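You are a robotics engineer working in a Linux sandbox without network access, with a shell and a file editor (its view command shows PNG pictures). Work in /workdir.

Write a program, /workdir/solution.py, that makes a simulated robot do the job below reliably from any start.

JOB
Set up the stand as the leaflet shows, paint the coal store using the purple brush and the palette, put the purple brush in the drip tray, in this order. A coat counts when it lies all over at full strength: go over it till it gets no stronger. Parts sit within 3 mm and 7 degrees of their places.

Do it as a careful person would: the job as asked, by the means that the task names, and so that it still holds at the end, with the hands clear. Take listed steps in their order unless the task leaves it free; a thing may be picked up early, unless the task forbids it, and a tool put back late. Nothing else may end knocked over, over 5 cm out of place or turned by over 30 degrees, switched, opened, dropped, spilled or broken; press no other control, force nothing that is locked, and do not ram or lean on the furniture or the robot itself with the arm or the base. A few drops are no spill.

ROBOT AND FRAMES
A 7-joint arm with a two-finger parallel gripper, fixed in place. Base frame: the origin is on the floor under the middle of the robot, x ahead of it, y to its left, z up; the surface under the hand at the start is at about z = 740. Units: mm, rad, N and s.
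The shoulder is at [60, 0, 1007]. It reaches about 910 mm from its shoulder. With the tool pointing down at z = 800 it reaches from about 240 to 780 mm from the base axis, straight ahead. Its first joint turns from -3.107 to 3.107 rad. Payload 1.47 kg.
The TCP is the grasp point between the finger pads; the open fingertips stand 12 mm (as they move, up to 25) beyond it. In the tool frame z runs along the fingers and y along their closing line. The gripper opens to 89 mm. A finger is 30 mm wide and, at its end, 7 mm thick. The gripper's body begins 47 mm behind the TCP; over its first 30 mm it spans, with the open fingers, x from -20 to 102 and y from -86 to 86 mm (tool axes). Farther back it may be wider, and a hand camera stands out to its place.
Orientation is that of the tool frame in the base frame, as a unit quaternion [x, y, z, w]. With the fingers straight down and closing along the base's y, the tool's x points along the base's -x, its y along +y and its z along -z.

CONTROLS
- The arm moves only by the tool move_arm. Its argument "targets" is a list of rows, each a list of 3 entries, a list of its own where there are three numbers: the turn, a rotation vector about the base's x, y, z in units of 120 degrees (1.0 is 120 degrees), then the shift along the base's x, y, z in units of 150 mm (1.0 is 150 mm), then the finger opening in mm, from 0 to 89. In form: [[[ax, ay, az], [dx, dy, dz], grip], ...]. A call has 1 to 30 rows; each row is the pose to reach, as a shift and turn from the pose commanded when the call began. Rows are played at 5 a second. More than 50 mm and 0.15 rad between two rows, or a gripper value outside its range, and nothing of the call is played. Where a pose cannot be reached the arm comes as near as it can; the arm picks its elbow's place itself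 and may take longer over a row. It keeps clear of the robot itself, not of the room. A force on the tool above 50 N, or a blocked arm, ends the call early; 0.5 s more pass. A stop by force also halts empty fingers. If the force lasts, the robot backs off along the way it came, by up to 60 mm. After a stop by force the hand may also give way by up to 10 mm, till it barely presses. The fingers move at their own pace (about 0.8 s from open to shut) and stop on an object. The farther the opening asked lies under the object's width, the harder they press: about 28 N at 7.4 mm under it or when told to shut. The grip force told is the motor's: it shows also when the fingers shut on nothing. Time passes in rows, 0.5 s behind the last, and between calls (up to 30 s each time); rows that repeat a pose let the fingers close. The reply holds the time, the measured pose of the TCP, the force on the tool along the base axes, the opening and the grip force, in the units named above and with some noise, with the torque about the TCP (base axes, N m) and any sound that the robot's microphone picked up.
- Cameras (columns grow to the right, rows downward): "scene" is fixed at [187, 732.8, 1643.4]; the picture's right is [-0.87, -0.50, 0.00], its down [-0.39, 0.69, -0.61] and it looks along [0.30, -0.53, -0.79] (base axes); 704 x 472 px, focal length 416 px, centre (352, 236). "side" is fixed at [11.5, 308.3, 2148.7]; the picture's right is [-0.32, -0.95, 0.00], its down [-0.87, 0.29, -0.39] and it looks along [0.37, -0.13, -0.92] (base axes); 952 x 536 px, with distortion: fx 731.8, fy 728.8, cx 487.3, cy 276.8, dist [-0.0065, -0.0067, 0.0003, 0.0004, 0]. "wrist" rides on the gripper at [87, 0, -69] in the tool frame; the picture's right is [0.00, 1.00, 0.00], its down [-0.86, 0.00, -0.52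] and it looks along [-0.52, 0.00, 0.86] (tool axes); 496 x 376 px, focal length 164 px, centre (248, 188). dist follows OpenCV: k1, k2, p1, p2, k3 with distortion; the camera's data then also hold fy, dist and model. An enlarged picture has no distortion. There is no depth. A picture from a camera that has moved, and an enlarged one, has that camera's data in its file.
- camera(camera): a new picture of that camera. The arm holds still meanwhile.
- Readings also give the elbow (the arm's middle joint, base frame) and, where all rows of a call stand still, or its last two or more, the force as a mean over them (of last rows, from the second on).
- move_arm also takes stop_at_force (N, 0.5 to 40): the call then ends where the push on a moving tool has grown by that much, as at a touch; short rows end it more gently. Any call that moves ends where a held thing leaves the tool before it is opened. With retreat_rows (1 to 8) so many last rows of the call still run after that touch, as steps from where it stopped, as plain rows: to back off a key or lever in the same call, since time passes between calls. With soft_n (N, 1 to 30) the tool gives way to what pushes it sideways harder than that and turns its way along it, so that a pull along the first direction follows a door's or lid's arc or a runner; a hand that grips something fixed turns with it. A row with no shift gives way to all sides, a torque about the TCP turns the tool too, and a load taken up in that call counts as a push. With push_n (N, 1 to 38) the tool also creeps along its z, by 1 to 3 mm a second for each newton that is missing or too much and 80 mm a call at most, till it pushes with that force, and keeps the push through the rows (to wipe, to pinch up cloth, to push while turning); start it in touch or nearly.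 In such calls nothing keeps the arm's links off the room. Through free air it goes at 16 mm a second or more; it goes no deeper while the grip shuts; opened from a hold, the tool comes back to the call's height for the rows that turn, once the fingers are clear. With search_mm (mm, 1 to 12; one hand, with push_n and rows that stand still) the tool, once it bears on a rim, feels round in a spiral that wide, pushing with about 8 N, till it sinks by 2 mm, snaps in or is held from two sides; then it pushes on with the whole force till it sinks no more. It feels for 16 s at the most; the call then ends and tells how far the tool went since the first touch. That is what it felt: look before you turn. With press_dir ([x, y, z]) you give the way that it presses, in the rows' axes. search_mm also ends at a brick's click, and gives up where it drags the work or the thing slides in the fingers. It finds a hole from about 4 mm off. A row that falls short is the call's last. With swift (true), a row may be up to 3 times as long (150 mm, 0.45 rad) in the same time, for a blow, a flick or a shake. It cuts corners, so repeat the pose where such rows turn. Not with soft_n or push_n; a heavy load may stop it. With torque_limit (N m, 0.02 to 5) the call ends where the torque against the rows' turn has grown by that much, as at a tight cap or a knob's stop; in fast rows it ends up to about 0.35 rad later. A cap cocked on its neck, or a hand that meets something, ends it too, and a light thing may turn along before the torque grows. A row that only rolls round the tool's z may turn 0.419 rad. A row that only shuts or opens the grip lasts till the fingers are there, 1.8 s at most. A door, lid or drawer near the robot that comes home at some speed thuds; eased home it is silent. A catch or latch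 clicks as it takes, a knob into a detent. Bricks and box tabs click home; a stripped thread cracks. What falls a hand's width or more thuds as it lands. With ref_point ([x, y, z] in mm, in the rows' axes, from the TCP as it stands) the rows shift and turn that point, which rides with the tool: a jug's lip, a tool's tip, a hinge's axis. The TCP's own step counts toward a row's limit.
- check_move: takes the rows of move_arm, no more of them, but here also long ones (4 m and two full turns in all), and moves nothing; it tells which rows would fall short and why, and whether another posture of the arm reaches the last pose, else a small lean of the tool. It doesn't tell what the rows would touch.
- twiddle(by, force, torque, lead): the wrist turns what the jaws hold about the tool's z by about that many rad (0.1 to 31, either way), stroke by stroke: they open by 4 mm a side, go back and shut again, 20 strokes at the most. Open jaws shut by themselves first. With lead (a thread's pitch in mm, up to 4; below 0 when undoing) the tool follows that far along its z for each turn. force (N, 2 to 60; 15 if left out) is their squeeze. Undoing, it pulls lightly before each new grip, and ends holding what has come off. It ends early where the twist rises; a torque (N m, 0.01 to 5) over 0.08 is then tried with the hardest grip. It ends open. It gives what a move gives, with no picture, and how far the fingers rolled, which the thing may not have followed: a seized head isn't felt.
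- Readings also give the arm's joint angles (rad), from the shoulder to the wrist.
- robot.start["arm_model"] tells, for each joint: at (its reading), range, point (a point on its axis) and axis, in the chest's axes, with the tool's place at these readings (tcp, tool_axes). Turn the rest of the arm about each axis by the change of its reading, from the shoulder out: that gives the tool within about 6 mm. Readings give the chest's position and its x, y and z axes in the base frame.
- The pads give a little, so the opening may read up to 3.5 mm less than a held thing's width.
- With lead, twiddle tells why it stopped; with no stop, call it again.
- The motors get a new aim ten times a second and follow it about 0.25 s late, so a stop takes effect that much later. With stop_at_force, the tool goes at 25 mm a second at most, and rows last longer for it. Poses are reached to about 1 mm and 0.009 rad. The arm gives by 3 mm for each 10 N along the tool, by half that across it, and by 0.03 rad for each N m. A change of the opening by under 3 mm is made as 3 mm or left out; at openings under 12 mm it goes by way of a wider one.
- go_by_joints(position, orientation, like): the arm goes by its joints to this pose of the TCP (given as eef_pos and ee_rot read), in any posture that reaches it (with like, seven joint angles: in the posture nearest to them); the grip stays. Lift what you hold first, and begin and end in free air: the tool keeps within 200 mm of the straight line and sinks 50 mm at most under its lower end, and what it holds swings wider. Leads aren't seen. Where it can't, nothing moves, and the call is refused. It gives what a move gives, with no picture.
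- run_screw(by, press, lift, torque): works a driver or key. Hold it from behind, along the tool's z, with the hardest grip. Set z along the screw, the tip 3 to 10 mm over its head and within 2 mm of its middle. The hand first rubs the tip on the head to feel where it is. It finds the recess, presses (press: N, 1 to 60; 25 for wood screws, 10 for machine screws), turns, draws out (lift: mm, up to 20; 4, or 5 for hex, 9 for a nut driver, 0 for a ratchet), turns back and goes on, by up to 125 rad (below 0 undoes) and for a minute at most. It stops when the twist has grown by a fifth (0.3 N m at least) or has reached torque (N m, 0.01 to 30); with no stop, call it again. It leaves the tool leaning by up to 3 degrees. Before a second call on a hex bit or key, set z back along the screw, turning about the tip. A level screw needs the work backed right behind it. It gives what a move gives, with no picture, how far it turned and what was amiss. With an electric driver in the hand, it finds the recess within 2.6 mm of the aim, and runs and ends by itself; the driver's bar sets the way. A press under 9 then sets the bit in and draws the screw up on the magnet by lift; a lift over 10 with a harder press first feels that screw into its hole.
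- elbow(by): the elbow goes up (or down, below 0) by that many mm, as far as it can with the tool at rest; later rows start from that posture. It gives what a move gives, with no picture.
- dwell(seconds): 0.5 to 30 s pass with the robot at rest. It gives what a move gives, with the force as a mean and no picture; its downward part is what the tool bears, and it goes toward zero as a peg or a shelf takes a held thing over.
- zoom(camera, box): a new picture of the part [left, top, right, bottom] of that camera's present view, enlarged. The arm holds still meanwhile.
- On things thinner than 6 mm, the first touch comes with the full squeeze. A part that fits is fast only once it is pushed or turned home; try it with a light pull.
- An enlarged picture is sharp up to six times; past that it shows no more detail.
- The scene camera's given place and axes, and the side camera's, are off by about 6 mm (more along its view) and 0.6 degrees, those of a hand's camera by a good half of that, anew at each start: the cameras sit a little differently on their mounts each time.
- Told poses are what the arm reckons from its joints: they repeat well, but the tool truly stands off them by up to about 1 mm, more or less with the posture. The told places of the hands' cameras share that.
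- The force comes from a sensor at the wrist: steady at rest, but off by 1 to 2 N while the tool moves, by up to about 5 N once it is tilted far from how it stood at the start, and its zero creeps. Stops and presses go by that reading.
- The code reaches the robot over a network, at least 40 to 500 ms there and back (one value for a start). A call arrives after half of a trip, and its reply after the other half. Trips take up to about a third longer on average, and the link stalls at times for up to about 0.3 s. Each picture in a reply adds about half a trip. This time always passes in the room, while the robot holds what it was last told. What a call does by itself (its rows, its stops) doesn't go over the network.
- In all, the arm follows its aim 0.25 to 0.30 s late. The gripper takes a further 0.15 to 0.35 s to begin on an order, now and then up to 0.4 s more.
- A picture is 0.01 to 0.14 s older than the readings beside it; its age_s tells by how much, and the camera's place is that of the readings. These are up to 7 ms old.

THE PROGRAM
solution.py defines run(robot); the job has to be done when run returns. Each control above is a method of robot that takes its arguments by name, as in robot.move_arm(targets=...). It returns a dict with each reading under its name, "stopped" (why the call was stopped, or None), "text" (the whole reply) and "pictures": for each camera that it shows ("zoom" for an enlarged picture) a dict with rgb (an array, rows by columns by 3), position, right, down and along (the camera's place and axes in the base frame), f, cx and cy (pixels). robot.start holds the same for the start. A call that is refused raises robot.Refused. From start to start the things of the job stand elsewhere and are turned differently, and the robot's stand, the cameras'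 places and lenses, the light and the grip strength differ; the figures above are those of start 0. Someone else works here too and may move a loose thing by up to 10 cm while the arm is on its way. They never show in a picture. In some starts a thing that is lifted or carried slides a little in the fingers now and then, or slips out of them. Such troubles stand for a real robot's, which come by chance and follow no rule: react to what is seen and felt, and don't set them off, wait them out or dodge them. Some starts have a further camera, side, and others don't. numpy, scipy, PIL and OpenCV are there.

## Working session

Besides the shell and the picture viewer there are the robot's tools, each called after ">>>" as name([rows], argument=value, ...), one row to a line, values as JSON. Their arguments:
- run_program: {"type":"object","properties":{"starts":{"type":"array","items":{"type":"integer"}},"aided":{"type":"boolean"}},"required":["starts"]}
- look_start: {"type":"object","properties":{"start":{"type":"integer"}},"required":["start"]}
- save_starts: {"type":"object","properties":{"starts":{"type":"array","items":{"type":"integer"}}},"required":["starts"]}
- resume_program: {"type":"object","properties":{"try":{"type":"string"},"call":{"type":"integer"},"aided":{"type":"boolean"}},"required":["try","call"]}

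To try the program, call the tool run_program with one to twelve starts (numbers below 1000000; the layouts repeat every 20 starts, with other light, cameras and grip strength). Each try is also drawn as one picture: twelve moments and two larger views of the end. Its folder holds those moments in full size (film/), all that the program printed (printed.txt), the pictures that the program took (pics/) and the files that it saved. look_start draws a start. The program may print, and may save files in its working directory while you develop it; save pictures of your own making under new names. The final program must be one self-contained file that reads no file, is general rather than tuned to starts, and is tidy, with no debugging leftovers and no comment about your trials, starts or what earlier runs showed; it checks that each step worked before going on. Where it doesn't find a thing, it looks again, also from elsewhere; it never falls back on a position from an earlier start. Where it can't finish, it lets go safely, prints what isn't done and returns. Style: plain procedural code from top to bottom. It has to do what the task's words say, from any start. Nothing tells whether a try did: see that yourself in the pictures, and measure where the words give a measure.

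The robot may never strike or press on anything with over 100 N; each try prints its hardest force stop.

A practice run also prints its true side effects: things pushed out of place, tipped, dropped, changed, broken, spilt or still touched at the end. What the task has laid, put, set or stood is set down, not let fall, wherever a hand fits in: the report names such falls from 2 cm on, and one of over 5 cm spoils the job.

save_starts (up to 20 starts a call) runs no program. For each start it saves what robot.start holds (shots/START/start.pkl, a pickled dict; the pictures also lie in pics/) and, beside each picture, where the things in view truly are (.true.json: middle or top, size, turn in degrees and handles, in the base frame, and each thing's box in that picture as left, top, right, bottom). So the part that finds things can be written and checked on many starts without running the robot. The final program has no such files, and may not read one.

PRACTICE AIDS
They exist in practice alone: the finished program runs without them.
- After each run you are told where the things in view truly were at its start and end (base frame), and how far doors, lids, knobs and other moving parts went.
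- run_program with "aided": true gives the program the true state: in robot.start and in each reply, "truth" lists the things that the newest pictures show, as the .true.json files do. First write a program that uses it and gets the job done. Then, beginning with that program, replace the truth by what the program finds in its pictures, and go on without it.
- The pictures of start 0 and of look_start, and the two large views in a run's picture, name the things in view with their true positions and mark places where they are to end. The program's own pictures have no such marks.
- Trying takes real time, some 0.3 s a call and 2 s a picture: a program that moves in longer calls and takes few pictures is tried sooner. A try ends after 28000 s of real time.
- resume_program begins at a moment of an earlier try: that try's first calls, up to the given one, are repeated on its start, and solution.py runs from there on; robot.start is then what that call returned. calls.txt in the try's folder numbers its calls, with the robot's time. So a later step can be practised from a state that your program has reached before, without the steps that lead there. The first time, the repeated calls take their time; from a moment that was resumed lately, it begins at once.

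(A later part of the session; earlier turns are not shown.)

>>> run_program(starts=[2,3,4,5,6,7,8,9,10], aided=true)

```text
start 2: the program ran to its end; ended at 65 s after 57 calls; force stops 0; side effects: none; picture: runs/010_start2/film.png
truly, at the start (base frame, mm): stubby brown paint pot middle [81.0, 481.0, 775.0], turned 65.0 degrees; stubby red paint pot middle [46.0, 420.0, 775.0], turned -116.0 degrees; stubby cream paint pot middle [207.0, 517.0, 775.0], turned 138.0 degrees; stubby grey paint pot middle [356.0, 568.0, 775.0], turned 35.0 degrees; thimble cup middle [463.0, 82.0, 753.0], turned -43.0 degrees; thimble cup middle [488.0, -12.0, 753.0], turned -146.0 degrees; brush washing beaker middle [159.0, 442.0, 764.0], turned 148.0 degrees; dabbing sponge middle [306.0, 647.0, 755.0], turned 4.0 degrees; wooden painting handle middle [507.0, 162.0, 768.0], turned -33.0 degrees; model cradle middle [630.0, 193.0, 747.0], turned 38.0 degrees; coal store middle [752.0, 287.0, 774.0], turned -127.0 degrees; palette middle [539.0, 93.0, 749.0], turned -63.0 degrees; red round brush middle [219.0, 321.0, 756.0], turned 46.0 degrees; red round brush middle [249.0, 351.0, 756.0], turned 46.0 degrees; purple brush middle [395.0, 205.0, 756.0], turned 46.0 degrees; drip tray top [340.0, 173.0, 744.0], turned -40.0 degrees
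truly, at the end (base frame, mm): stubby brown paint pot middle [81.0, 481.0, 775.0], turned 65.0 degrees; stubby red paint pot middle [46.0, 420.0, 775.0], turned -116.0 degrees; stubby cream paint pot middle [207.0, 517.0, 775.0], turned 138.0 degrees; stubby grey paint pot middle [356.0, 568.0, 775.0], turned 35.0 degrees; thimble cup middle [463.0, 82.0, 753.0], turned -43.0 degrees; thimble cup middle [488.0, -12.0, 753.0], turned -146.0 degrees; brush washing beaker middle [159.0, 442.0, 764.0], turned 148.0 degrees; dabbing sponge middle [306.0, 647.0, 755.0], turned 4.0 degrees; wooden painting handle middle [507.0, 162.0, 768.0], turned -33.0 degrees; model cradle middle [630.0, 193.0, 747.0], turned 38.0 degrees; coal store middle [752.0, 287.0, 774.0], turned -127.0 degrees; palette middle [539.0, 93.0, 749.0], turned -63.0 degrees; red round brush middle [219.0, 321.0, 756.0], turned 46.0 degrees; red round brush middle [249.0, 351.0, 756.0], turned 46.0 degrees; purple brush middle [395.0, 205.0, 756.0], turned 46.0 degrees; drip tray top [340.0, 173.0, 744.0], turned -40.0 degrees
[7.3] stand [0.48, 0.99] [398.91 354.44 734.78] -45.21
[13.5] calibration view 0.99 [412.11 368.49 738.08]
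[17.6] calibration view 0.99 [400.74 364.78 737.42]
[21.8] calibration view 0.99 [400.41 355.24 732.18]
[26.0] calibration view 0.99 [411.04 346.84 737.27]
[30.0] calibration view 0.99 [418.92 356.92 736.78]
[30.0] calibration [ 1.38 -6.1  -8.54  0.08  0.35 -0.05  3.64  9.21  5.29  0.21] 0.11
[30.0] calibration [ 0.01 -0.01  0.01 -0.   -0.   -0.   -0.    0.   -0.02 -0.  ] 0.1
[30.0] mount [ 96.24   1.39 -73.45] [ 0.08  0.35 -0.05] stand [408.02 358.35 740.05] -45.0

start 3: the program ran to its end; ended at 56 s after 57 calls; force stops 0; side effects: none; picture: runs/010_start3/film.png
truly, at the start (base frame, mm): stubby brown paint pot middle [168.0, 593.0, 775.0], turned -88.0 degrees; stubby red paint pot middle [277.0, 342.0, 775.0], turned 70.0 degrees; stubby cream paint pot middle [233.0, 538.0, 775.0], turned 135.0 degrees; stubby grey paint pot middle [150.0, 490.0, 775.0], turned 137.0 degrees; thimble cup middle [531.0, 148.0, 753.0], turned -62.0 degrees; thimble cup middle [650.0, 326.0, 753.0], turned 27.0 degrees; brush washing beaker middle [334.0, 624.0, 764.0], turned -27.0 degrees; dabbing sponge middle [379.0, 702.0, 755.0], turned 177.0 degrees; wooden painting handle middle [643.0, 171.0, 768.0], turned 139.0 degrees; model cradle middle [586.0, 257.0, 747.0], turned -152.0 degrees; coal store middle [710.0, 247.0, 774.0], turned -25.0 degrees; palette middle [573.0, 100.0, 749.0], turned -69.0 degrees; red round brush middle [290.0, 392.0, 756.0], turned 46.0 degrees; red round brush middle [320.0, 422.0, 756.0], turned 46.0 degrees; purple brush middle [465.0, 276.0, 756.0], turned 46.0 degrees; drip tray top [413.0, 239.0, 744.0], turned -45.0 degrees
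truly, at the end (base frame, mm): stubby brown paint pot middle [168.0, 593.0, 775.0], turned -88.0 degrees; stubby red paint pot middle [277.0, 342.0, 775.0], turned 70.0 degrees; stubby cream paint pot middle [233.0, 538.0, 775.0], turned 135.0 degrees; stubby grey paint pot middle [150.0, 490.0, 775.0], turned 137.0 degrees; thimble cup middle [531.0, 148.0, 753.0], turned -62.0 degrees; thimble cup middle [650.0, 326.0, 753.0], turned 27.0 degrees; brush washing beaker middle [334.0, 624.0, 764.0], turned -27.0 degrees; dabbing sponge middle [379.0, 702.0, 755.0], turned 177.0 degrees; wooden painting handle middle [643.0, 171.0, 768.0], turned 139.0 degrees; model cradle middle [586.0, 257.0, 747.0], turned -152.0 degrees; coal store middle [710.0, 247.0, 774.0], turned -25.0 degrees; palette middle [573.0, 100.0, 749.0], turned -69.0 degrees; red round brush middle [290.0, 392.0, 756.0], turned 46.0 degrees; red round brush middle [320.0, 422.0, 756.0], turned 46.0 degrees; purple brush middle [465.0, 276.0, 756.0], turned 46.0 degrees; drip tray top [413.0, 239.0, 744.0], turned -45.0 degrees
[7.3] stand [0.52, 0.99] [479.35 427.28 737.18] -45.16
[13.2] calibration view 1.0 [478.17 429.63 737.21]
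[16.7] calibration view 0.99 [477.08 427.91 736.84]
[20.5] calibration view 1.0 [479.55 427.99 737.16]
[24.2] calibration view 1.0 [479.44 427.95 738.77]
[27.8] calibration view 0.99 [479.49 429.81 737.75]
[27.8] calibration [ 0.79  0.29 -1.92 -0.   -0.25 -0.15 -1.31  0.48  2.08  0.03] 0.1
[27.8] calibration [ 0.    0.02  0.    0.   -0.   -0.   -0.   -0.    0.   -0.  ] 0.09
[27.8] mount [ 87.33   0.79 -71.1 ] [ 0.   -0.25 -0.15] stand [478.76 428.56 739.26] -45.13

start 4: the program ran to its end; ended at 70 s after 57 calls; force stops 0; side effects: none; picture: runs/010_start4/film.png
truly, at the start (base frame, mm): stubby brown paint pot middle [471.0, 637.0, 775.0], turned -86.0 degrees; stubby red paint pot middle [193.0, 477.0, 775.0], turned 67.0 degrees; stubby cream paint pot middle [350.0, 581.0, 775.0], turned -139.0 degrees; stubby grey paint pot middle [223.0, 414.0, 775.0], turned 114.0 degrees; thimble cup middle [574.0, 134.0, 753.0], turned 20.0 degrees; thimble cup middle [559.0, 17.0, 753.0], turned 162.0 degrees; brush washing beaker middle [317.0, 500.0, 764.0], turned -38.0 degrees; dabbing sponge middle [130.0, 511.0, 755.0], turned -46.0 degrees; wooden painting handle middle [742.0, 213.0, 768.0], turned 22.0 degrees; model cradle middle [696.0, 132.0, 747.0], turned 139.0 degrees; coal store middle [650.0, 236.0, 774.0], turned -76.0 degrees; palette middle [621.0, 53.0, 749.0], turned -45.0 degrees; red round brush middle [290.0, 321.0, 756.0], turned 46.0 degrees; red round brush middle [320.0, 351.0, 756.0], turned 46.0 degrees; purple brush middle [465.0, 205.0, 756.0], turned 46.0 degrees; drip tray top [464.0, 119.0, 744.0], turned -52.0 degrees
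truly, at the end (base frame, mm): stubby brown paint pot middle [471.0, 637.0, 775.0], turned -86.0 degrees; stubby red paint pot middle [193.0, 477.0, 775.0], turned 67.0 degrees; stubby cream paint pot middle [350.0, 581.0, 775.0], turned -139.0 degrees; stubby grey paint pot middle [223.0, 414.0, 775.0], turned 114.0 degrees; thimble cup middle [574.0, 134.0, 753.0], turned 20.0 degrees; thimble cup middle [559.0, 17.0, 753.0], turned 162.0 degrees; brush washing beaker middle [317.0, 500.0, 764.0], turned -38.0 degrees; dabbing sponge middle [130.0, 511.0, 755.0], turned -46.0 degrees; wooden painting handle middle [742.0, 213.0, 768.0], turned 22.0 degrees; model cradle middle [696.0, 132.0, 747.0], turned 139.0 degrees; coal store middle [650.0, 236.0, 774.0], turned -76.0 degrees; palette middle [621.0, 53.0, 749.0], turned -45.0 degrees; red round brush middle [290.0, 321.0, 756.0], turned 46.0 degrees; red round brush middle [320.0, 351.0, 756.0], turned 46.0 degrees; purple brush middle [465.0, 205.0, 756.0], turned 46.0 degrees; drip tray top [464.0, 119.0, 744.0], turned -52.0 degrees
[7.7] stand [0.51, 0.99] [478.67 360.72 741.59] -44.85
[14.1] calibration view 0.99 [479.8  356.25 741.27]
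[18.2] calibration view 0.99 [481.03 359.43 740.61]
[22.5] calibration view 1.0 [478.11 360.33 741.85]
[26.9] calibration view 1.0 [475.95 360.03 742.05]
[31.0] calibration view 1.0 [476.56 356.4  740.91]
[31.0] calibration [ 2.03  0.45  2.2  -0.04 -0.09  0.12  1.47 -1.73 -1.85 -0.14] 0.09
[31.0] calibration [ 0.01  0.   -0.    0.   -0.   -0.   -0.   -0.    0.01  0.  ] 0.09
[31.0] mount [ 85.08   2.04 -67.65] [-0.04 -0.1   0.12] stand [478.49 358.46 739.75] -44.99

start 5: the program ran to its end; ended at 53 s after 57 calls; force stops 0; side effects: none; picture: runs/010_start5/film.png
truly, at the start (base frame, mm): stubby brown paint pot middle [359.0, 264.0, 775.0], turned -32.0 degrees; stubby red paint pot middle [605.0, 473.0, 775.0], turned 86.0 degrees; stubby cream paint pot middle [418.0, 550.0, 775.0], turned -34.0 degrees; stubby grey paint pot middle [319.0, 379.0, 775.0], turned -21.0 degrees; thimble cup middle [665.0, 107.0, 753.0], turned -17.0 degrees; thimble cup middle [887.0, 69.0, 753.0], turned 114.0 degrees; brush washing beaker middle [334.0, 473.0, 764.0], turned -27.0 degrees; dabbing sponge middle [401.0, 432.0, 755.0], turned 157.0 degrees; wooden painting handle middle [635.0, 407.0, 768.0], turned 13.0 degrees; model cradle middle [723.0, 168.0, 747.0], turned -121.0 degrees; coal store middle [633.0, -8.0, 774.0], turned -134.0 degrees; palette middle [748.0, 41.0, 749.0], turned -156.0 degrees; red round brush middle [396.0, 286.0, 756.0], turned 46.0 degrees; red round brush middle [426.0, 315.0, 756.0], turned 46.0 degrees; purple brush middle [571.0, 170.0, 756.0], turned 46.0 degrees; drip tray top [542.0, 111.0, 744.0], turned -49.0 degrees
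truly, at the end (base frame, mm): stubby brown paint pot middle [359.0, 264.0, 775.0], turned -32.0 degrees; stubby red paint pot middle [605.0, 473.0, 775.0], turned 86.0 degrees; stubby cream paint pot middle [418.0, 550.0, 775.0], turned -34.0 degrees; stubby grey paint pot middle [319.0, 379.0, 775.0], turned -21.0 degrees; thimble cup middle [665.0, 107.0, 753.0], turned -17.0 degrees; thimble cup middle [887.0, 69.0, 753.0], turned 114.0 degrees; brush washing beaker middle [334.0, 473.0, 764.0], turned -27.0 degrees; dabbing sponge middle [401.0, 432.0, 755.0], turned 157.0 degrees; wooden painting handle middle [635.0, 407.0, 768.0], turned 13.0 degrees; model cradle middle [723.0, 168.0, 747.0], turned -121.0 degrees; coal store middle [633.0, -8.0, 774.0], turned -134.0 degrees; palette middle [748.0, 41.0, 749.0], turned -156.0 degrees; red round brush middle [396.0, 286.0, 756.0], turned 46.0 degrees; red round brush middle [426.0, 315.0, 756.0], turned 46.0 degrees; purple brush middle [571.0, 170.0, 756.0], turned 46.0 degrees; drip tray top [542.0, 111.0, 744.0], turned -49.0 degrees
[7.1] stand [0.53, 0.99] [587.69 323.15 744.56] -45.14
[13.0] calibration view 1.0 [580.33 318.63 743.15]
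[16.4] calibration view 0.99 [587.86 318.95 742.79]
[20.0] calibration view 0.99 [586.52 323.29 745.08]
[23.6] calibration view 0.99 [585.05 327.96 743.56]
[27.0] calibration view 1.0 [579.2  324.59 743.33]
[27.0] calibration [-0.37  2.15  6.32  0.09 -0.04 -0.25 -2.48 -2.9  -5.11  0.23] 0.11
[27.0] calibration [-0.    0.01  0.01  0.    0.    0.    0.   -0.    0.   -0.  ] 0.1
[27.0] mount [ 81.48  -0.37 -64.99] [ 0.09 -0.04 -0.25] stand [583.89 322.86 739.46] -44.92

start 6: the program ran to its end; ended at 59 s after 57 calls; force stops 0; side effects: none; picture: runs/010_start6/film.png
truly, at the start (base frame, mm): stubby brown paint pot middle [195.0, 406.0, 775.0], turned -95.0 degrees; stubby red paint pot middle [596.0, 333.0, 775.0], turned 61.0 degrees; stubby cream paint pot middle [117.0, 407.0, 775.0], turned -135.0 degrees; stubby grey paint pot middle [451.0, 536.0, 775.0], turned 16.0 degrees; thimble cup middle [280.0, 198.0, 753.0], turned 80.0 degrees; thimble cup middle [606.0, 131.0, 753.0], turned 73.0 degrees; brush washing beaker middle [271.0, 454.0, 764.0], turned 136.0 degrees; dabbing sponge middle [397.0, 504.0, 755.0], turned -171.0 degrees; wooden painting handle middle [520.0, 7.0, 768.0], turned -70.0 degrees; model cradle middle [712.0, 112.0, 747.0], turned 46.0 degrees; coal store middle [675.0, 224.0, 774.0], turned -28.0 degrees; palette middle [584.0, -30.0, 749.0], turned 81.0 degrees; red round brush middle [290.0, 250.0, 756.0], turned 46.0 degrees; red round brush middle [320.0, 280.0, 756.0], turned 46.0 degrees; purple brush middle [465.0, 134.0, 756.0], turned 46.0 degrees; drip tray top [414.0, 102.0, 744.0], turned -45.0 degrees
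truly, at the end (base frame, mm): stubby brown paint pot middle [195.0, 406.0, 775.0], turned -95.0 degrees; stubby red paint pot middle [596.0, 333.0, 775.0], turned 61.0 degrees; stubby cream paint pot middle [117.0, 407.0, 775.0], turned -135.0 degrees; stubby grey paint pot middle [451.0, 536.0, 775.0], turned 16.0 degrees; thimble cup middle [280.0, 198.0, 753.0], turned 80.0 degrees; thimble cup middle [606.0, 131.0, 753.0], turned 73.0 degrees; brush washing beaker middle [271.0, 454.0, 764.0], turned 136.0 degrees; dabbing sponge middle [397.0, 504.0, 755.0], turned -171.0 degrees; wooden painting handle middle [520.0, 7.0, 768.0], turned -70.0 degrees; model cradle middle [712.0, 112.0, 747.0], turned 46.0 degrees; coal store middle [675.0, 224.0, 774.0], turned -28.0 degrees; palette middle [584.0, -30.0, 749.0], turned 81.0 degrees; red round brush middle [290.0, 250.0, 756.0], turned 46.0 degrees; red round brush middle [320.0, 280.0, 756.0], turned 46.0 degrees; purple brush middle [465.0, 134.0, 756.0], turned 46.0 degrees; drip tray top [414.0, 102.0, 744.0], turned -45.0 degrees
[6.5] stand [0.49, 0.99] [479.01 287.2  746.43] -44.9
[12.3] calibration view 1.0 [478.1  286.64 746.17]
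[16.0] calibration view 0.99 [481.14 288.6  745.93]
[20.0] calibration view 1.0 [477.54 286.58 746.39]
[24.0] calibration view 1.0 [479.92 290.26 746.72]
[27.7] calibration view 0.99 [477.81 286.96 746.13]
[27.7] calibration [ 0.82 -1.6   5.92  0.19 -0.19  0.1  -0.23  0.52 -5.86 -0.15] 0.1
[27.7] calibration [-0.    0.01  0.    0.    0.    0.    0.   -0.    0.01 -0.  ] 0.09
[27.7] mount [ 84.9    0.82 -63.4 ] [ 0.19 -0.19  0.1 ] stand [479.22 287.73 740.57] -45.06

start 7: the program ran to its end; ended at 66 s after 57 calls; force stops 0; side effects: none; picture: runs/010_start7/film.png
truly, at the start (base frame, mm): stubby brown paint pot middle [117.0, 367.0, 775.0], turned 33.0 degrees; stubby red paint pot middle [181.0, 390.0, 775.0], turned 132.0 degrees; stubby cream paint pot middle [263.0, 531.0, 775.0], turned 179.0 degrees; stubby grey paint pot middle [320.0, 489.0, 775.0], turned 29.0 degrees; thimble cup middle [532.0, 78.0, 753.0], turned -102.0 degrees; thimble cup middle [487.0, 21.0, 753.0], turned -27.0 degrees; brush washing beaker middle [106.0, 487.0, 764.0], turned 39.0 degrees; dabbing sponge middle [56.0, 454.0, 755.0], turned 172.0 degrees; wooden painting handle middle [552.0, 142.0, 768.0], turned 98.0 degrees; model cradle middle [676.0, 134.0, 747.0], turned 12.0 degrees; coal store middle [740.0, 309.0, 774.0], turned -41.0 degrees; palette middle [622.0, 53.0, 749.0], turned -63.0 degrees; red round brush middle [255.0, 286.0, 756.0], turned 46.0 degrees; red round brush middle [284.0, 315.0, 756.0], turned 46.0 degrees; purple brush middle [430.0, 170.0, 756.0], turned 46.0 degrees; drip tray top [385.0, 112.0, 744.0], turned -47.0 degrees
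truly, at the end (base frame, mm): stubby brown paint pot middle [117.0, 367.0, 775.0], turned 33.0 degrees; stubby red paint pot middle [181.0, 390.0, 775.0], turned 132.0 degrees; stubby cream paint pot middle [263.0, 531.0, 775.0], turned 179.0 degrees; stubby grey paint pot middle [320.0, 489.0, 775.0], turned 29.0 degrees; thimble cup middle [532.0, 78.0, 753.0], turned -102.0 degrees; thimble cup middle [487.0, 21.0, 753.0], turned -27.0 degrees; brush washing beaker middle [106.0, 487.0, 764.0], turned 39.0 degrees; dabbing sponge middle [56.0, 454.0, 755.0], turned 172.0 degrees; wooden painting handle middle [552.0, 142.0, 768.0], turned 98.0 degrees; model cradle middle [676.0, 134.0, 747.0], turned 12.0 degrees; coal store middle [740.0, 309.0, 774.0], turned -41.0 degrees; palette middle [622.0, 53.0, 749.0], turned -63.0 degrees; red round brush middle [255.0, 286.0, 756.0], turned 46.0 degrees; red round brush middle [284.0, 315.0, 756.0], turned 46.0 degrees; purple brush middle [430.0, 170.0, 756.0], turned 46.0 degrees; drip tray top [385.0, 112.0, 744.0], turned -47.0 degrees
[7.3] stand [0.52, 0.99] [442.5  321.89 735.55] -45.04
[13.7] calibration view 1.0 [443.99 326.03 735.99]
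[17.7] calibration view 1.0 [439.91 323.66 736.06]
[21.9] calibration view 1.0 [442.81 322.79 734.87]
[26.1] calibration view 1.0 [443.79 320.   736.56]
[30.1] calibration view 0.99 [446.09 323.78 736.07]
[30.1] calibration [ 0.44 -0.81 -5.04 -0.15 -0.07 -0.1  -0.45  1.36  4.08  0.06] 0.11
[30.1] calibration [-0.01  0.02  0.01  0.    0.    0.   -0.    0.   -0.    0.  ] 0.1
[30.1] mount [ 89.88   0.43 -73.2 ] [-0.15 -0.07 -0.1 ] stand [443.14 323.17 739.63] -44.98

start 8: the program ran to its end; ended at 54 s after 57 calls; force stops 0; side effects: none; picture: runs/010_start8/film.png
truly, at the start (base frame, mm): stubby brown paint pot middle [551.0, 465.0, 775.0], turned 46.0 degrees; stubby red paint pot middle [454.0, 541.0, 775.0], turned 14.0 degrees; stubby cream paint pot middle [440.0, 476.0, 775.0], turned 61.0 degrees; stubby grey paint pot middle [316.0, 615.0, 775.0], turned 30.0 degrees; thimble cup middle [300.0, 47.0, 753.0], turned -97.0 degrees; thimble cup middle [351.0, -11.0, 753.0], turned -130.0 degrees; brush washing beaker middle [327.0, 513.0, 764.0], turned -162.0 degrees; dabbing sponge middle [512.0, 562.0, 755.0], turned 53.0 degrees; wooden painting handle middle [592.0, 211.0, 768.0], turned -21.0 degrees; model cradle middle [444.0, 40.0, 747.0], turned -100.0 degrees; coal store middle [599.0, 7.0, 774.0], turned 41.0 degrees; palette middle [499.0, -54.0, 749.0], turned 36.0 degrees; red round brush middle [332.0, 372.0, 756.0], turned 1.0 degrees; red round brush middle [374.0, 372.0, 756.0], turned 1.0 degrees; purple brush middle [374.0, 166.0, 756.0], turned 1.0 degrees; drip tray top [320.0, 179.0, 744.0], turned -90.0 degrees
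truly, at the end (base frame, mm): stubby brown paint pot middle [551.0, 465.0, 775.0], turned 46.0 degrees; stubby red paint pot middle [454.0, 541.0, 775.0], turned 14.0 degrees; stubby cream paint pot middle [440.0, 476.0, 775.0], turned 61.0 degrees; stubby grey paint pot middle [316.0, 615.0, 775.0], turned 30.0 degrees; thimble cup middle [300.0, 47.0, 753.0], turned -97.0 degrees; thimble cup middle [351.0, -11.0, 753.0], turned -130.0 degrees; brush washing beaker middle [327.0, 513.0, 764.0], turned -162.0 degrees; dabbing sponge middle [512.0, 562.0, 755.0], turned 53.0 degrees; wooden painting handle middle [592.0, 211.0, 768.0], turned -21.0 degrees; model cradle middle [444.0, 40.0, 747.0], turned -100.0 degrees; coal store middle [599.0, 7.0, 774.0], turned 41.0 degrees; palette middle [499.0, -54.0, 749.0], turned 36.0 degrees; red round brush middle [332.0, 372.0, 756.0], turned 1.0 degrees; red round brush middle [374.0, 372.0, 756.0], turned 1.0 degrees; purple brush middle [374.0, 166.0, 756.0], turned 1.0 degrees; drip tray top [320.0, 179.0, 744.0], turned -90.0 degrees
[6.5] stand [0.54, 0.99] [494.06 265.05 744.04] -90.3
[12.4] calibration view 1.0 [487.47 263.16 743.23]
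[16.0] calibration view 0.98 [493.52 261.48 744.55]
[19.9] calibration view 0.99 [492.99 264.1  744.22]
[23.6] calibration view 0.98 [493.88 267.95 741.67]
[27.2] calibration view 0.99 [488.49 267.52 743.65]
[27.2] calibration [-4.06 -0.11  4.17 -0.06  0.42 -0.22 -0.26 -2.65 -3.95  0.37] 0.09
[27.2] calibration [-0.01  0.    0.    0.    0.    0.   -0.    0.    0.    0.  ] 0.08
[27.2] mount [ 84.55  -4.07 -65.67] [-0.06  0.42 -0.22] stand [491.4  265.32 740.1 ] -89.94

start 9: the program ran to its end; ended at 54 s after 57 calls; force stops 0; side effects: none; picture: runs/010_start9/film.png
truly, at the start (base frame, mm): stubby brown paint pot middle [421.0, 436.0, 775.0], turned 22.0 degrees; stubby red paint pot middle [319.0, 563.0, 775.0], turned -104.0 degrees; stubby cream paint pot middle [356.0, 481.0, 775.0], turned -3.0 degrees; stubby grey paint pot middle [539.0, 521.0, 775.0], turned 75.0 degrees; thimble cup middle [302.0, -15.0, 753.0], turned 139.0 degrees; thimble cup middle [397.0, 58.0, 753.0], turned 168.0 degrees; brush washing beaker middle [416.0, 559.0, 764.0], turned -162.0 degrees; dabbing sponge middle [634.0, 450.0, 755.0], turned 174.0 degrees; wooden painting handle middle [605.0, 268.0, 768.0], turned -129.0 degrees; model cradle middle [486.0, 7.0, 747.0], turned -20.0 degrees; coal store middle [702.0, -17.0, 774.0], turned -4.0 degrees; palette middle [400.0, -51.0, 749.0], turned 0.0 degrees; red round brush middle [332.0, 372.0, 756.0], turned 1.0 degrees; red round brush middle [374.0, 372.0, 756.0], turned 1.0 degrees; purple brush middle [374.0, 166.0, 756.0], turned 1.0 degrees; drip tray top [314.0, 175.0, 744.0], turned -96.0 degrees
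truly, at the end (base frame, mm): stubby brown paint pot middle [421.0, 436.0, 775.0], turned 22.0 degrees; stubby red paint pot middle [319.0, 563.0, 775.0], turned -104.0 degrees; stubby cream paint pot middle [356.0, 481.0, 775.0], turned -3.0 degrees; stubby grey paint pot middle [539.0, 521.0, 775.0], turned 75.0 degrees; thimble cup middle [302.0, -15.0, 753.0], turned 139.0 degrees; thimble cup middle [397.0, 58.0, 753.0], turned 168.0 degrees; brush washing beaker middle [416.0, 559.0, 764.0], turned -162.0 degrees; dabbing sponge middle [634.0, 450.0, 755.0], turned 174.0 degrees; wooden painting handle middle [605.0, 268.0, 768.0], turned -129.0 degrees; model cradle middle [486.0, 7.0, 747.0], turned -20.0 degrees; coal store middle [702.0, -17.0, 774.0], turned -4.0 degrees; palette middle [400.0, -51.0, 749.0], turned 0.0 degrees; red round brush middle [332.0, 372.0, 756.0], turned 1.0 degrees; red round brush middle [374.0, 372.0, 756.0], turned 1.0 degrees; purple brush middle [374.0, 166.0, 756.0], turned 1.0 degrees; drip tray top [314.0, 175.0, 744.0], turned -96.0 degrees
[6.7] stand [0.5, 0.99] [494.25 267.1  749.93] -89.93
[12.2] calibration view 1.0 [489.5  258.85 748.79]
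[15.6] calibration view 0.97 [498.33 263.52 749.34]
[19.2] calibration view 1.0 [492.52 265.73 750.12]
[22.9] calibration view 0.98 [491.84 271.46 747.06]
[26.4] calibration view 0.99 [485.44 263.48 748.56]
[26.4] calibration [-1.61 -0.35 10.53  0.01  0.24  0.28  2.33 -2.53 -9.92 -0.13] 0.14
[26.4] calibration [-0.01  0.01  0.    0.    0.    0.   -0.   -0.    0.01 -0.  ] 0.13
[26.4] mount [ 81.46  -1.62 -60.09] [0.01 0.25 0.28] stand [491.72 264.76 740.02] -90.07

start 10: the program ran to its end; ended at 54 s after 57 calls; force stops 0; side effects: none; picture: runs/010_start10/film.png
truly, at the start (base frame, mm): stubby brown paint pot middle [447.0, 517.0, 775.0], turned 83.0 degrees; stubby red paint pot middle [319.0, 618.0, 775.0], turned 102.0 degrees; stubby cream paint pot middle [292.0, 353.0, 775.0], turned -95.0 degrees; stubby grey paint pot middle [373.0, 513.0, 775.0], turned 35.0 degrees; thimble cup middle [294.0, 49.0, 753.0], turned -34.0 degrees; thimble cup middle [488.0, 30.0, 753.0], turned 53.0 degrees; brush washing beaker middle [534.0, 531.0, 764.0], turned -65.0 degrees; dabbing sponge middle [495.0, 462.0, 755.0], turned 80.0 degrees; wooden painting handle middle [431.0, 65.0, 768.0], turned -28.0 degrees; model cradle middle [522.0, -52.0, 747.0], turned 35.0 degrees; coal store middle [568.0, 60.0, 774.0], turned 86.0 degrees; palette middle [367.0, -2.0, 749.0], turned 79.0 degrees; red round brush middle [332.0, 372.0, 756.0], turned 1.0 degrees; red round brush middle [374.0, 372.0, 756.0], turned 1.0 degrees; purple brush middle [374.0, 166.0, 756.0], turned 1.0 degrees; drip tray top [317.0, 190.0, 744.0], turned -90.0 degrees
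truly, at the end (base frame, mm): stubby brown paint pot middle [447.0, 517.0, 775.0], turned 83.0 degrees; stubby red paint pot middle [319.0, 618.0, 775.0], turned 102.0 degrees; stubby cream paint pot middle [292.0, 353.0, 775.0], turned -95.0 degrees; stubby grey paint pot middle [373.0, 513.0, 775.0], turned 35.0 degrees; thimble cup middle [294.0, 49.0, 753.0], turned -34.0 degrees; thimble cup middle [488.0, 30.0, 753.0], turned 53.0 degrees; brush washing beaker middle [534.0, 531.0, 764.0], turned -65.0 degrees; dabbing sponge middle [495.0, 462.0, 755.0], turned 80.0 degrees; wooden painting handle middle [431.0, 65.0, 768.0], turned -28.0 degrees; model cradle middle [522.0, -52.0, 747.0], turned 35.0 degrees; coal store middle [568.0, 60.0, 774.0], turned 86.0 degrees; palette middle [367.0, -2.0, 749.0], turned 79.0 degrees; red round brush middle [332.0, 372.0, 756.0], turned 1.0 degrees; red round brush middle [374.0, 372.0, 756.0], turned 1.0 degrees; purple brush middle [374.0, 166.0, 756.0], turned 1.0 degrees; drip tray top [317.0, 190.0, 744.0], turned -90.0 degrees
[7.0] stand [0.52, 0.99] [491.95 269.06 740.68] -89.76
[12.8] calibration view 1.0 [492.54 261.02 740.02]
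[16.2] calibration view 0.98 [494.54 265.57 740.12]
[19.9] calibration view 1.0 [491.9  267.99 741.15]
[23.6] calibration view 0.99 [487.44 267.42 740.01]
[27.1] calibration view 1.0 [487.75 262.44 739.57]
[27.1] calibration [ 1.09  1.27  2.   -0.18  0.07  0.35  4.34 -1.08 -1.5  -0.3 ] 0.11
[27.1] calibration [-0.   -0.   -0.    0.    0.   -0.   -0.   -0.    0.01  0.  ] 0.1
[27.1] mount [ 84.48   1.09 -68.24] [-0.18  0.07  0.35] stand [490.88 264.72 739.19] -90.06
```

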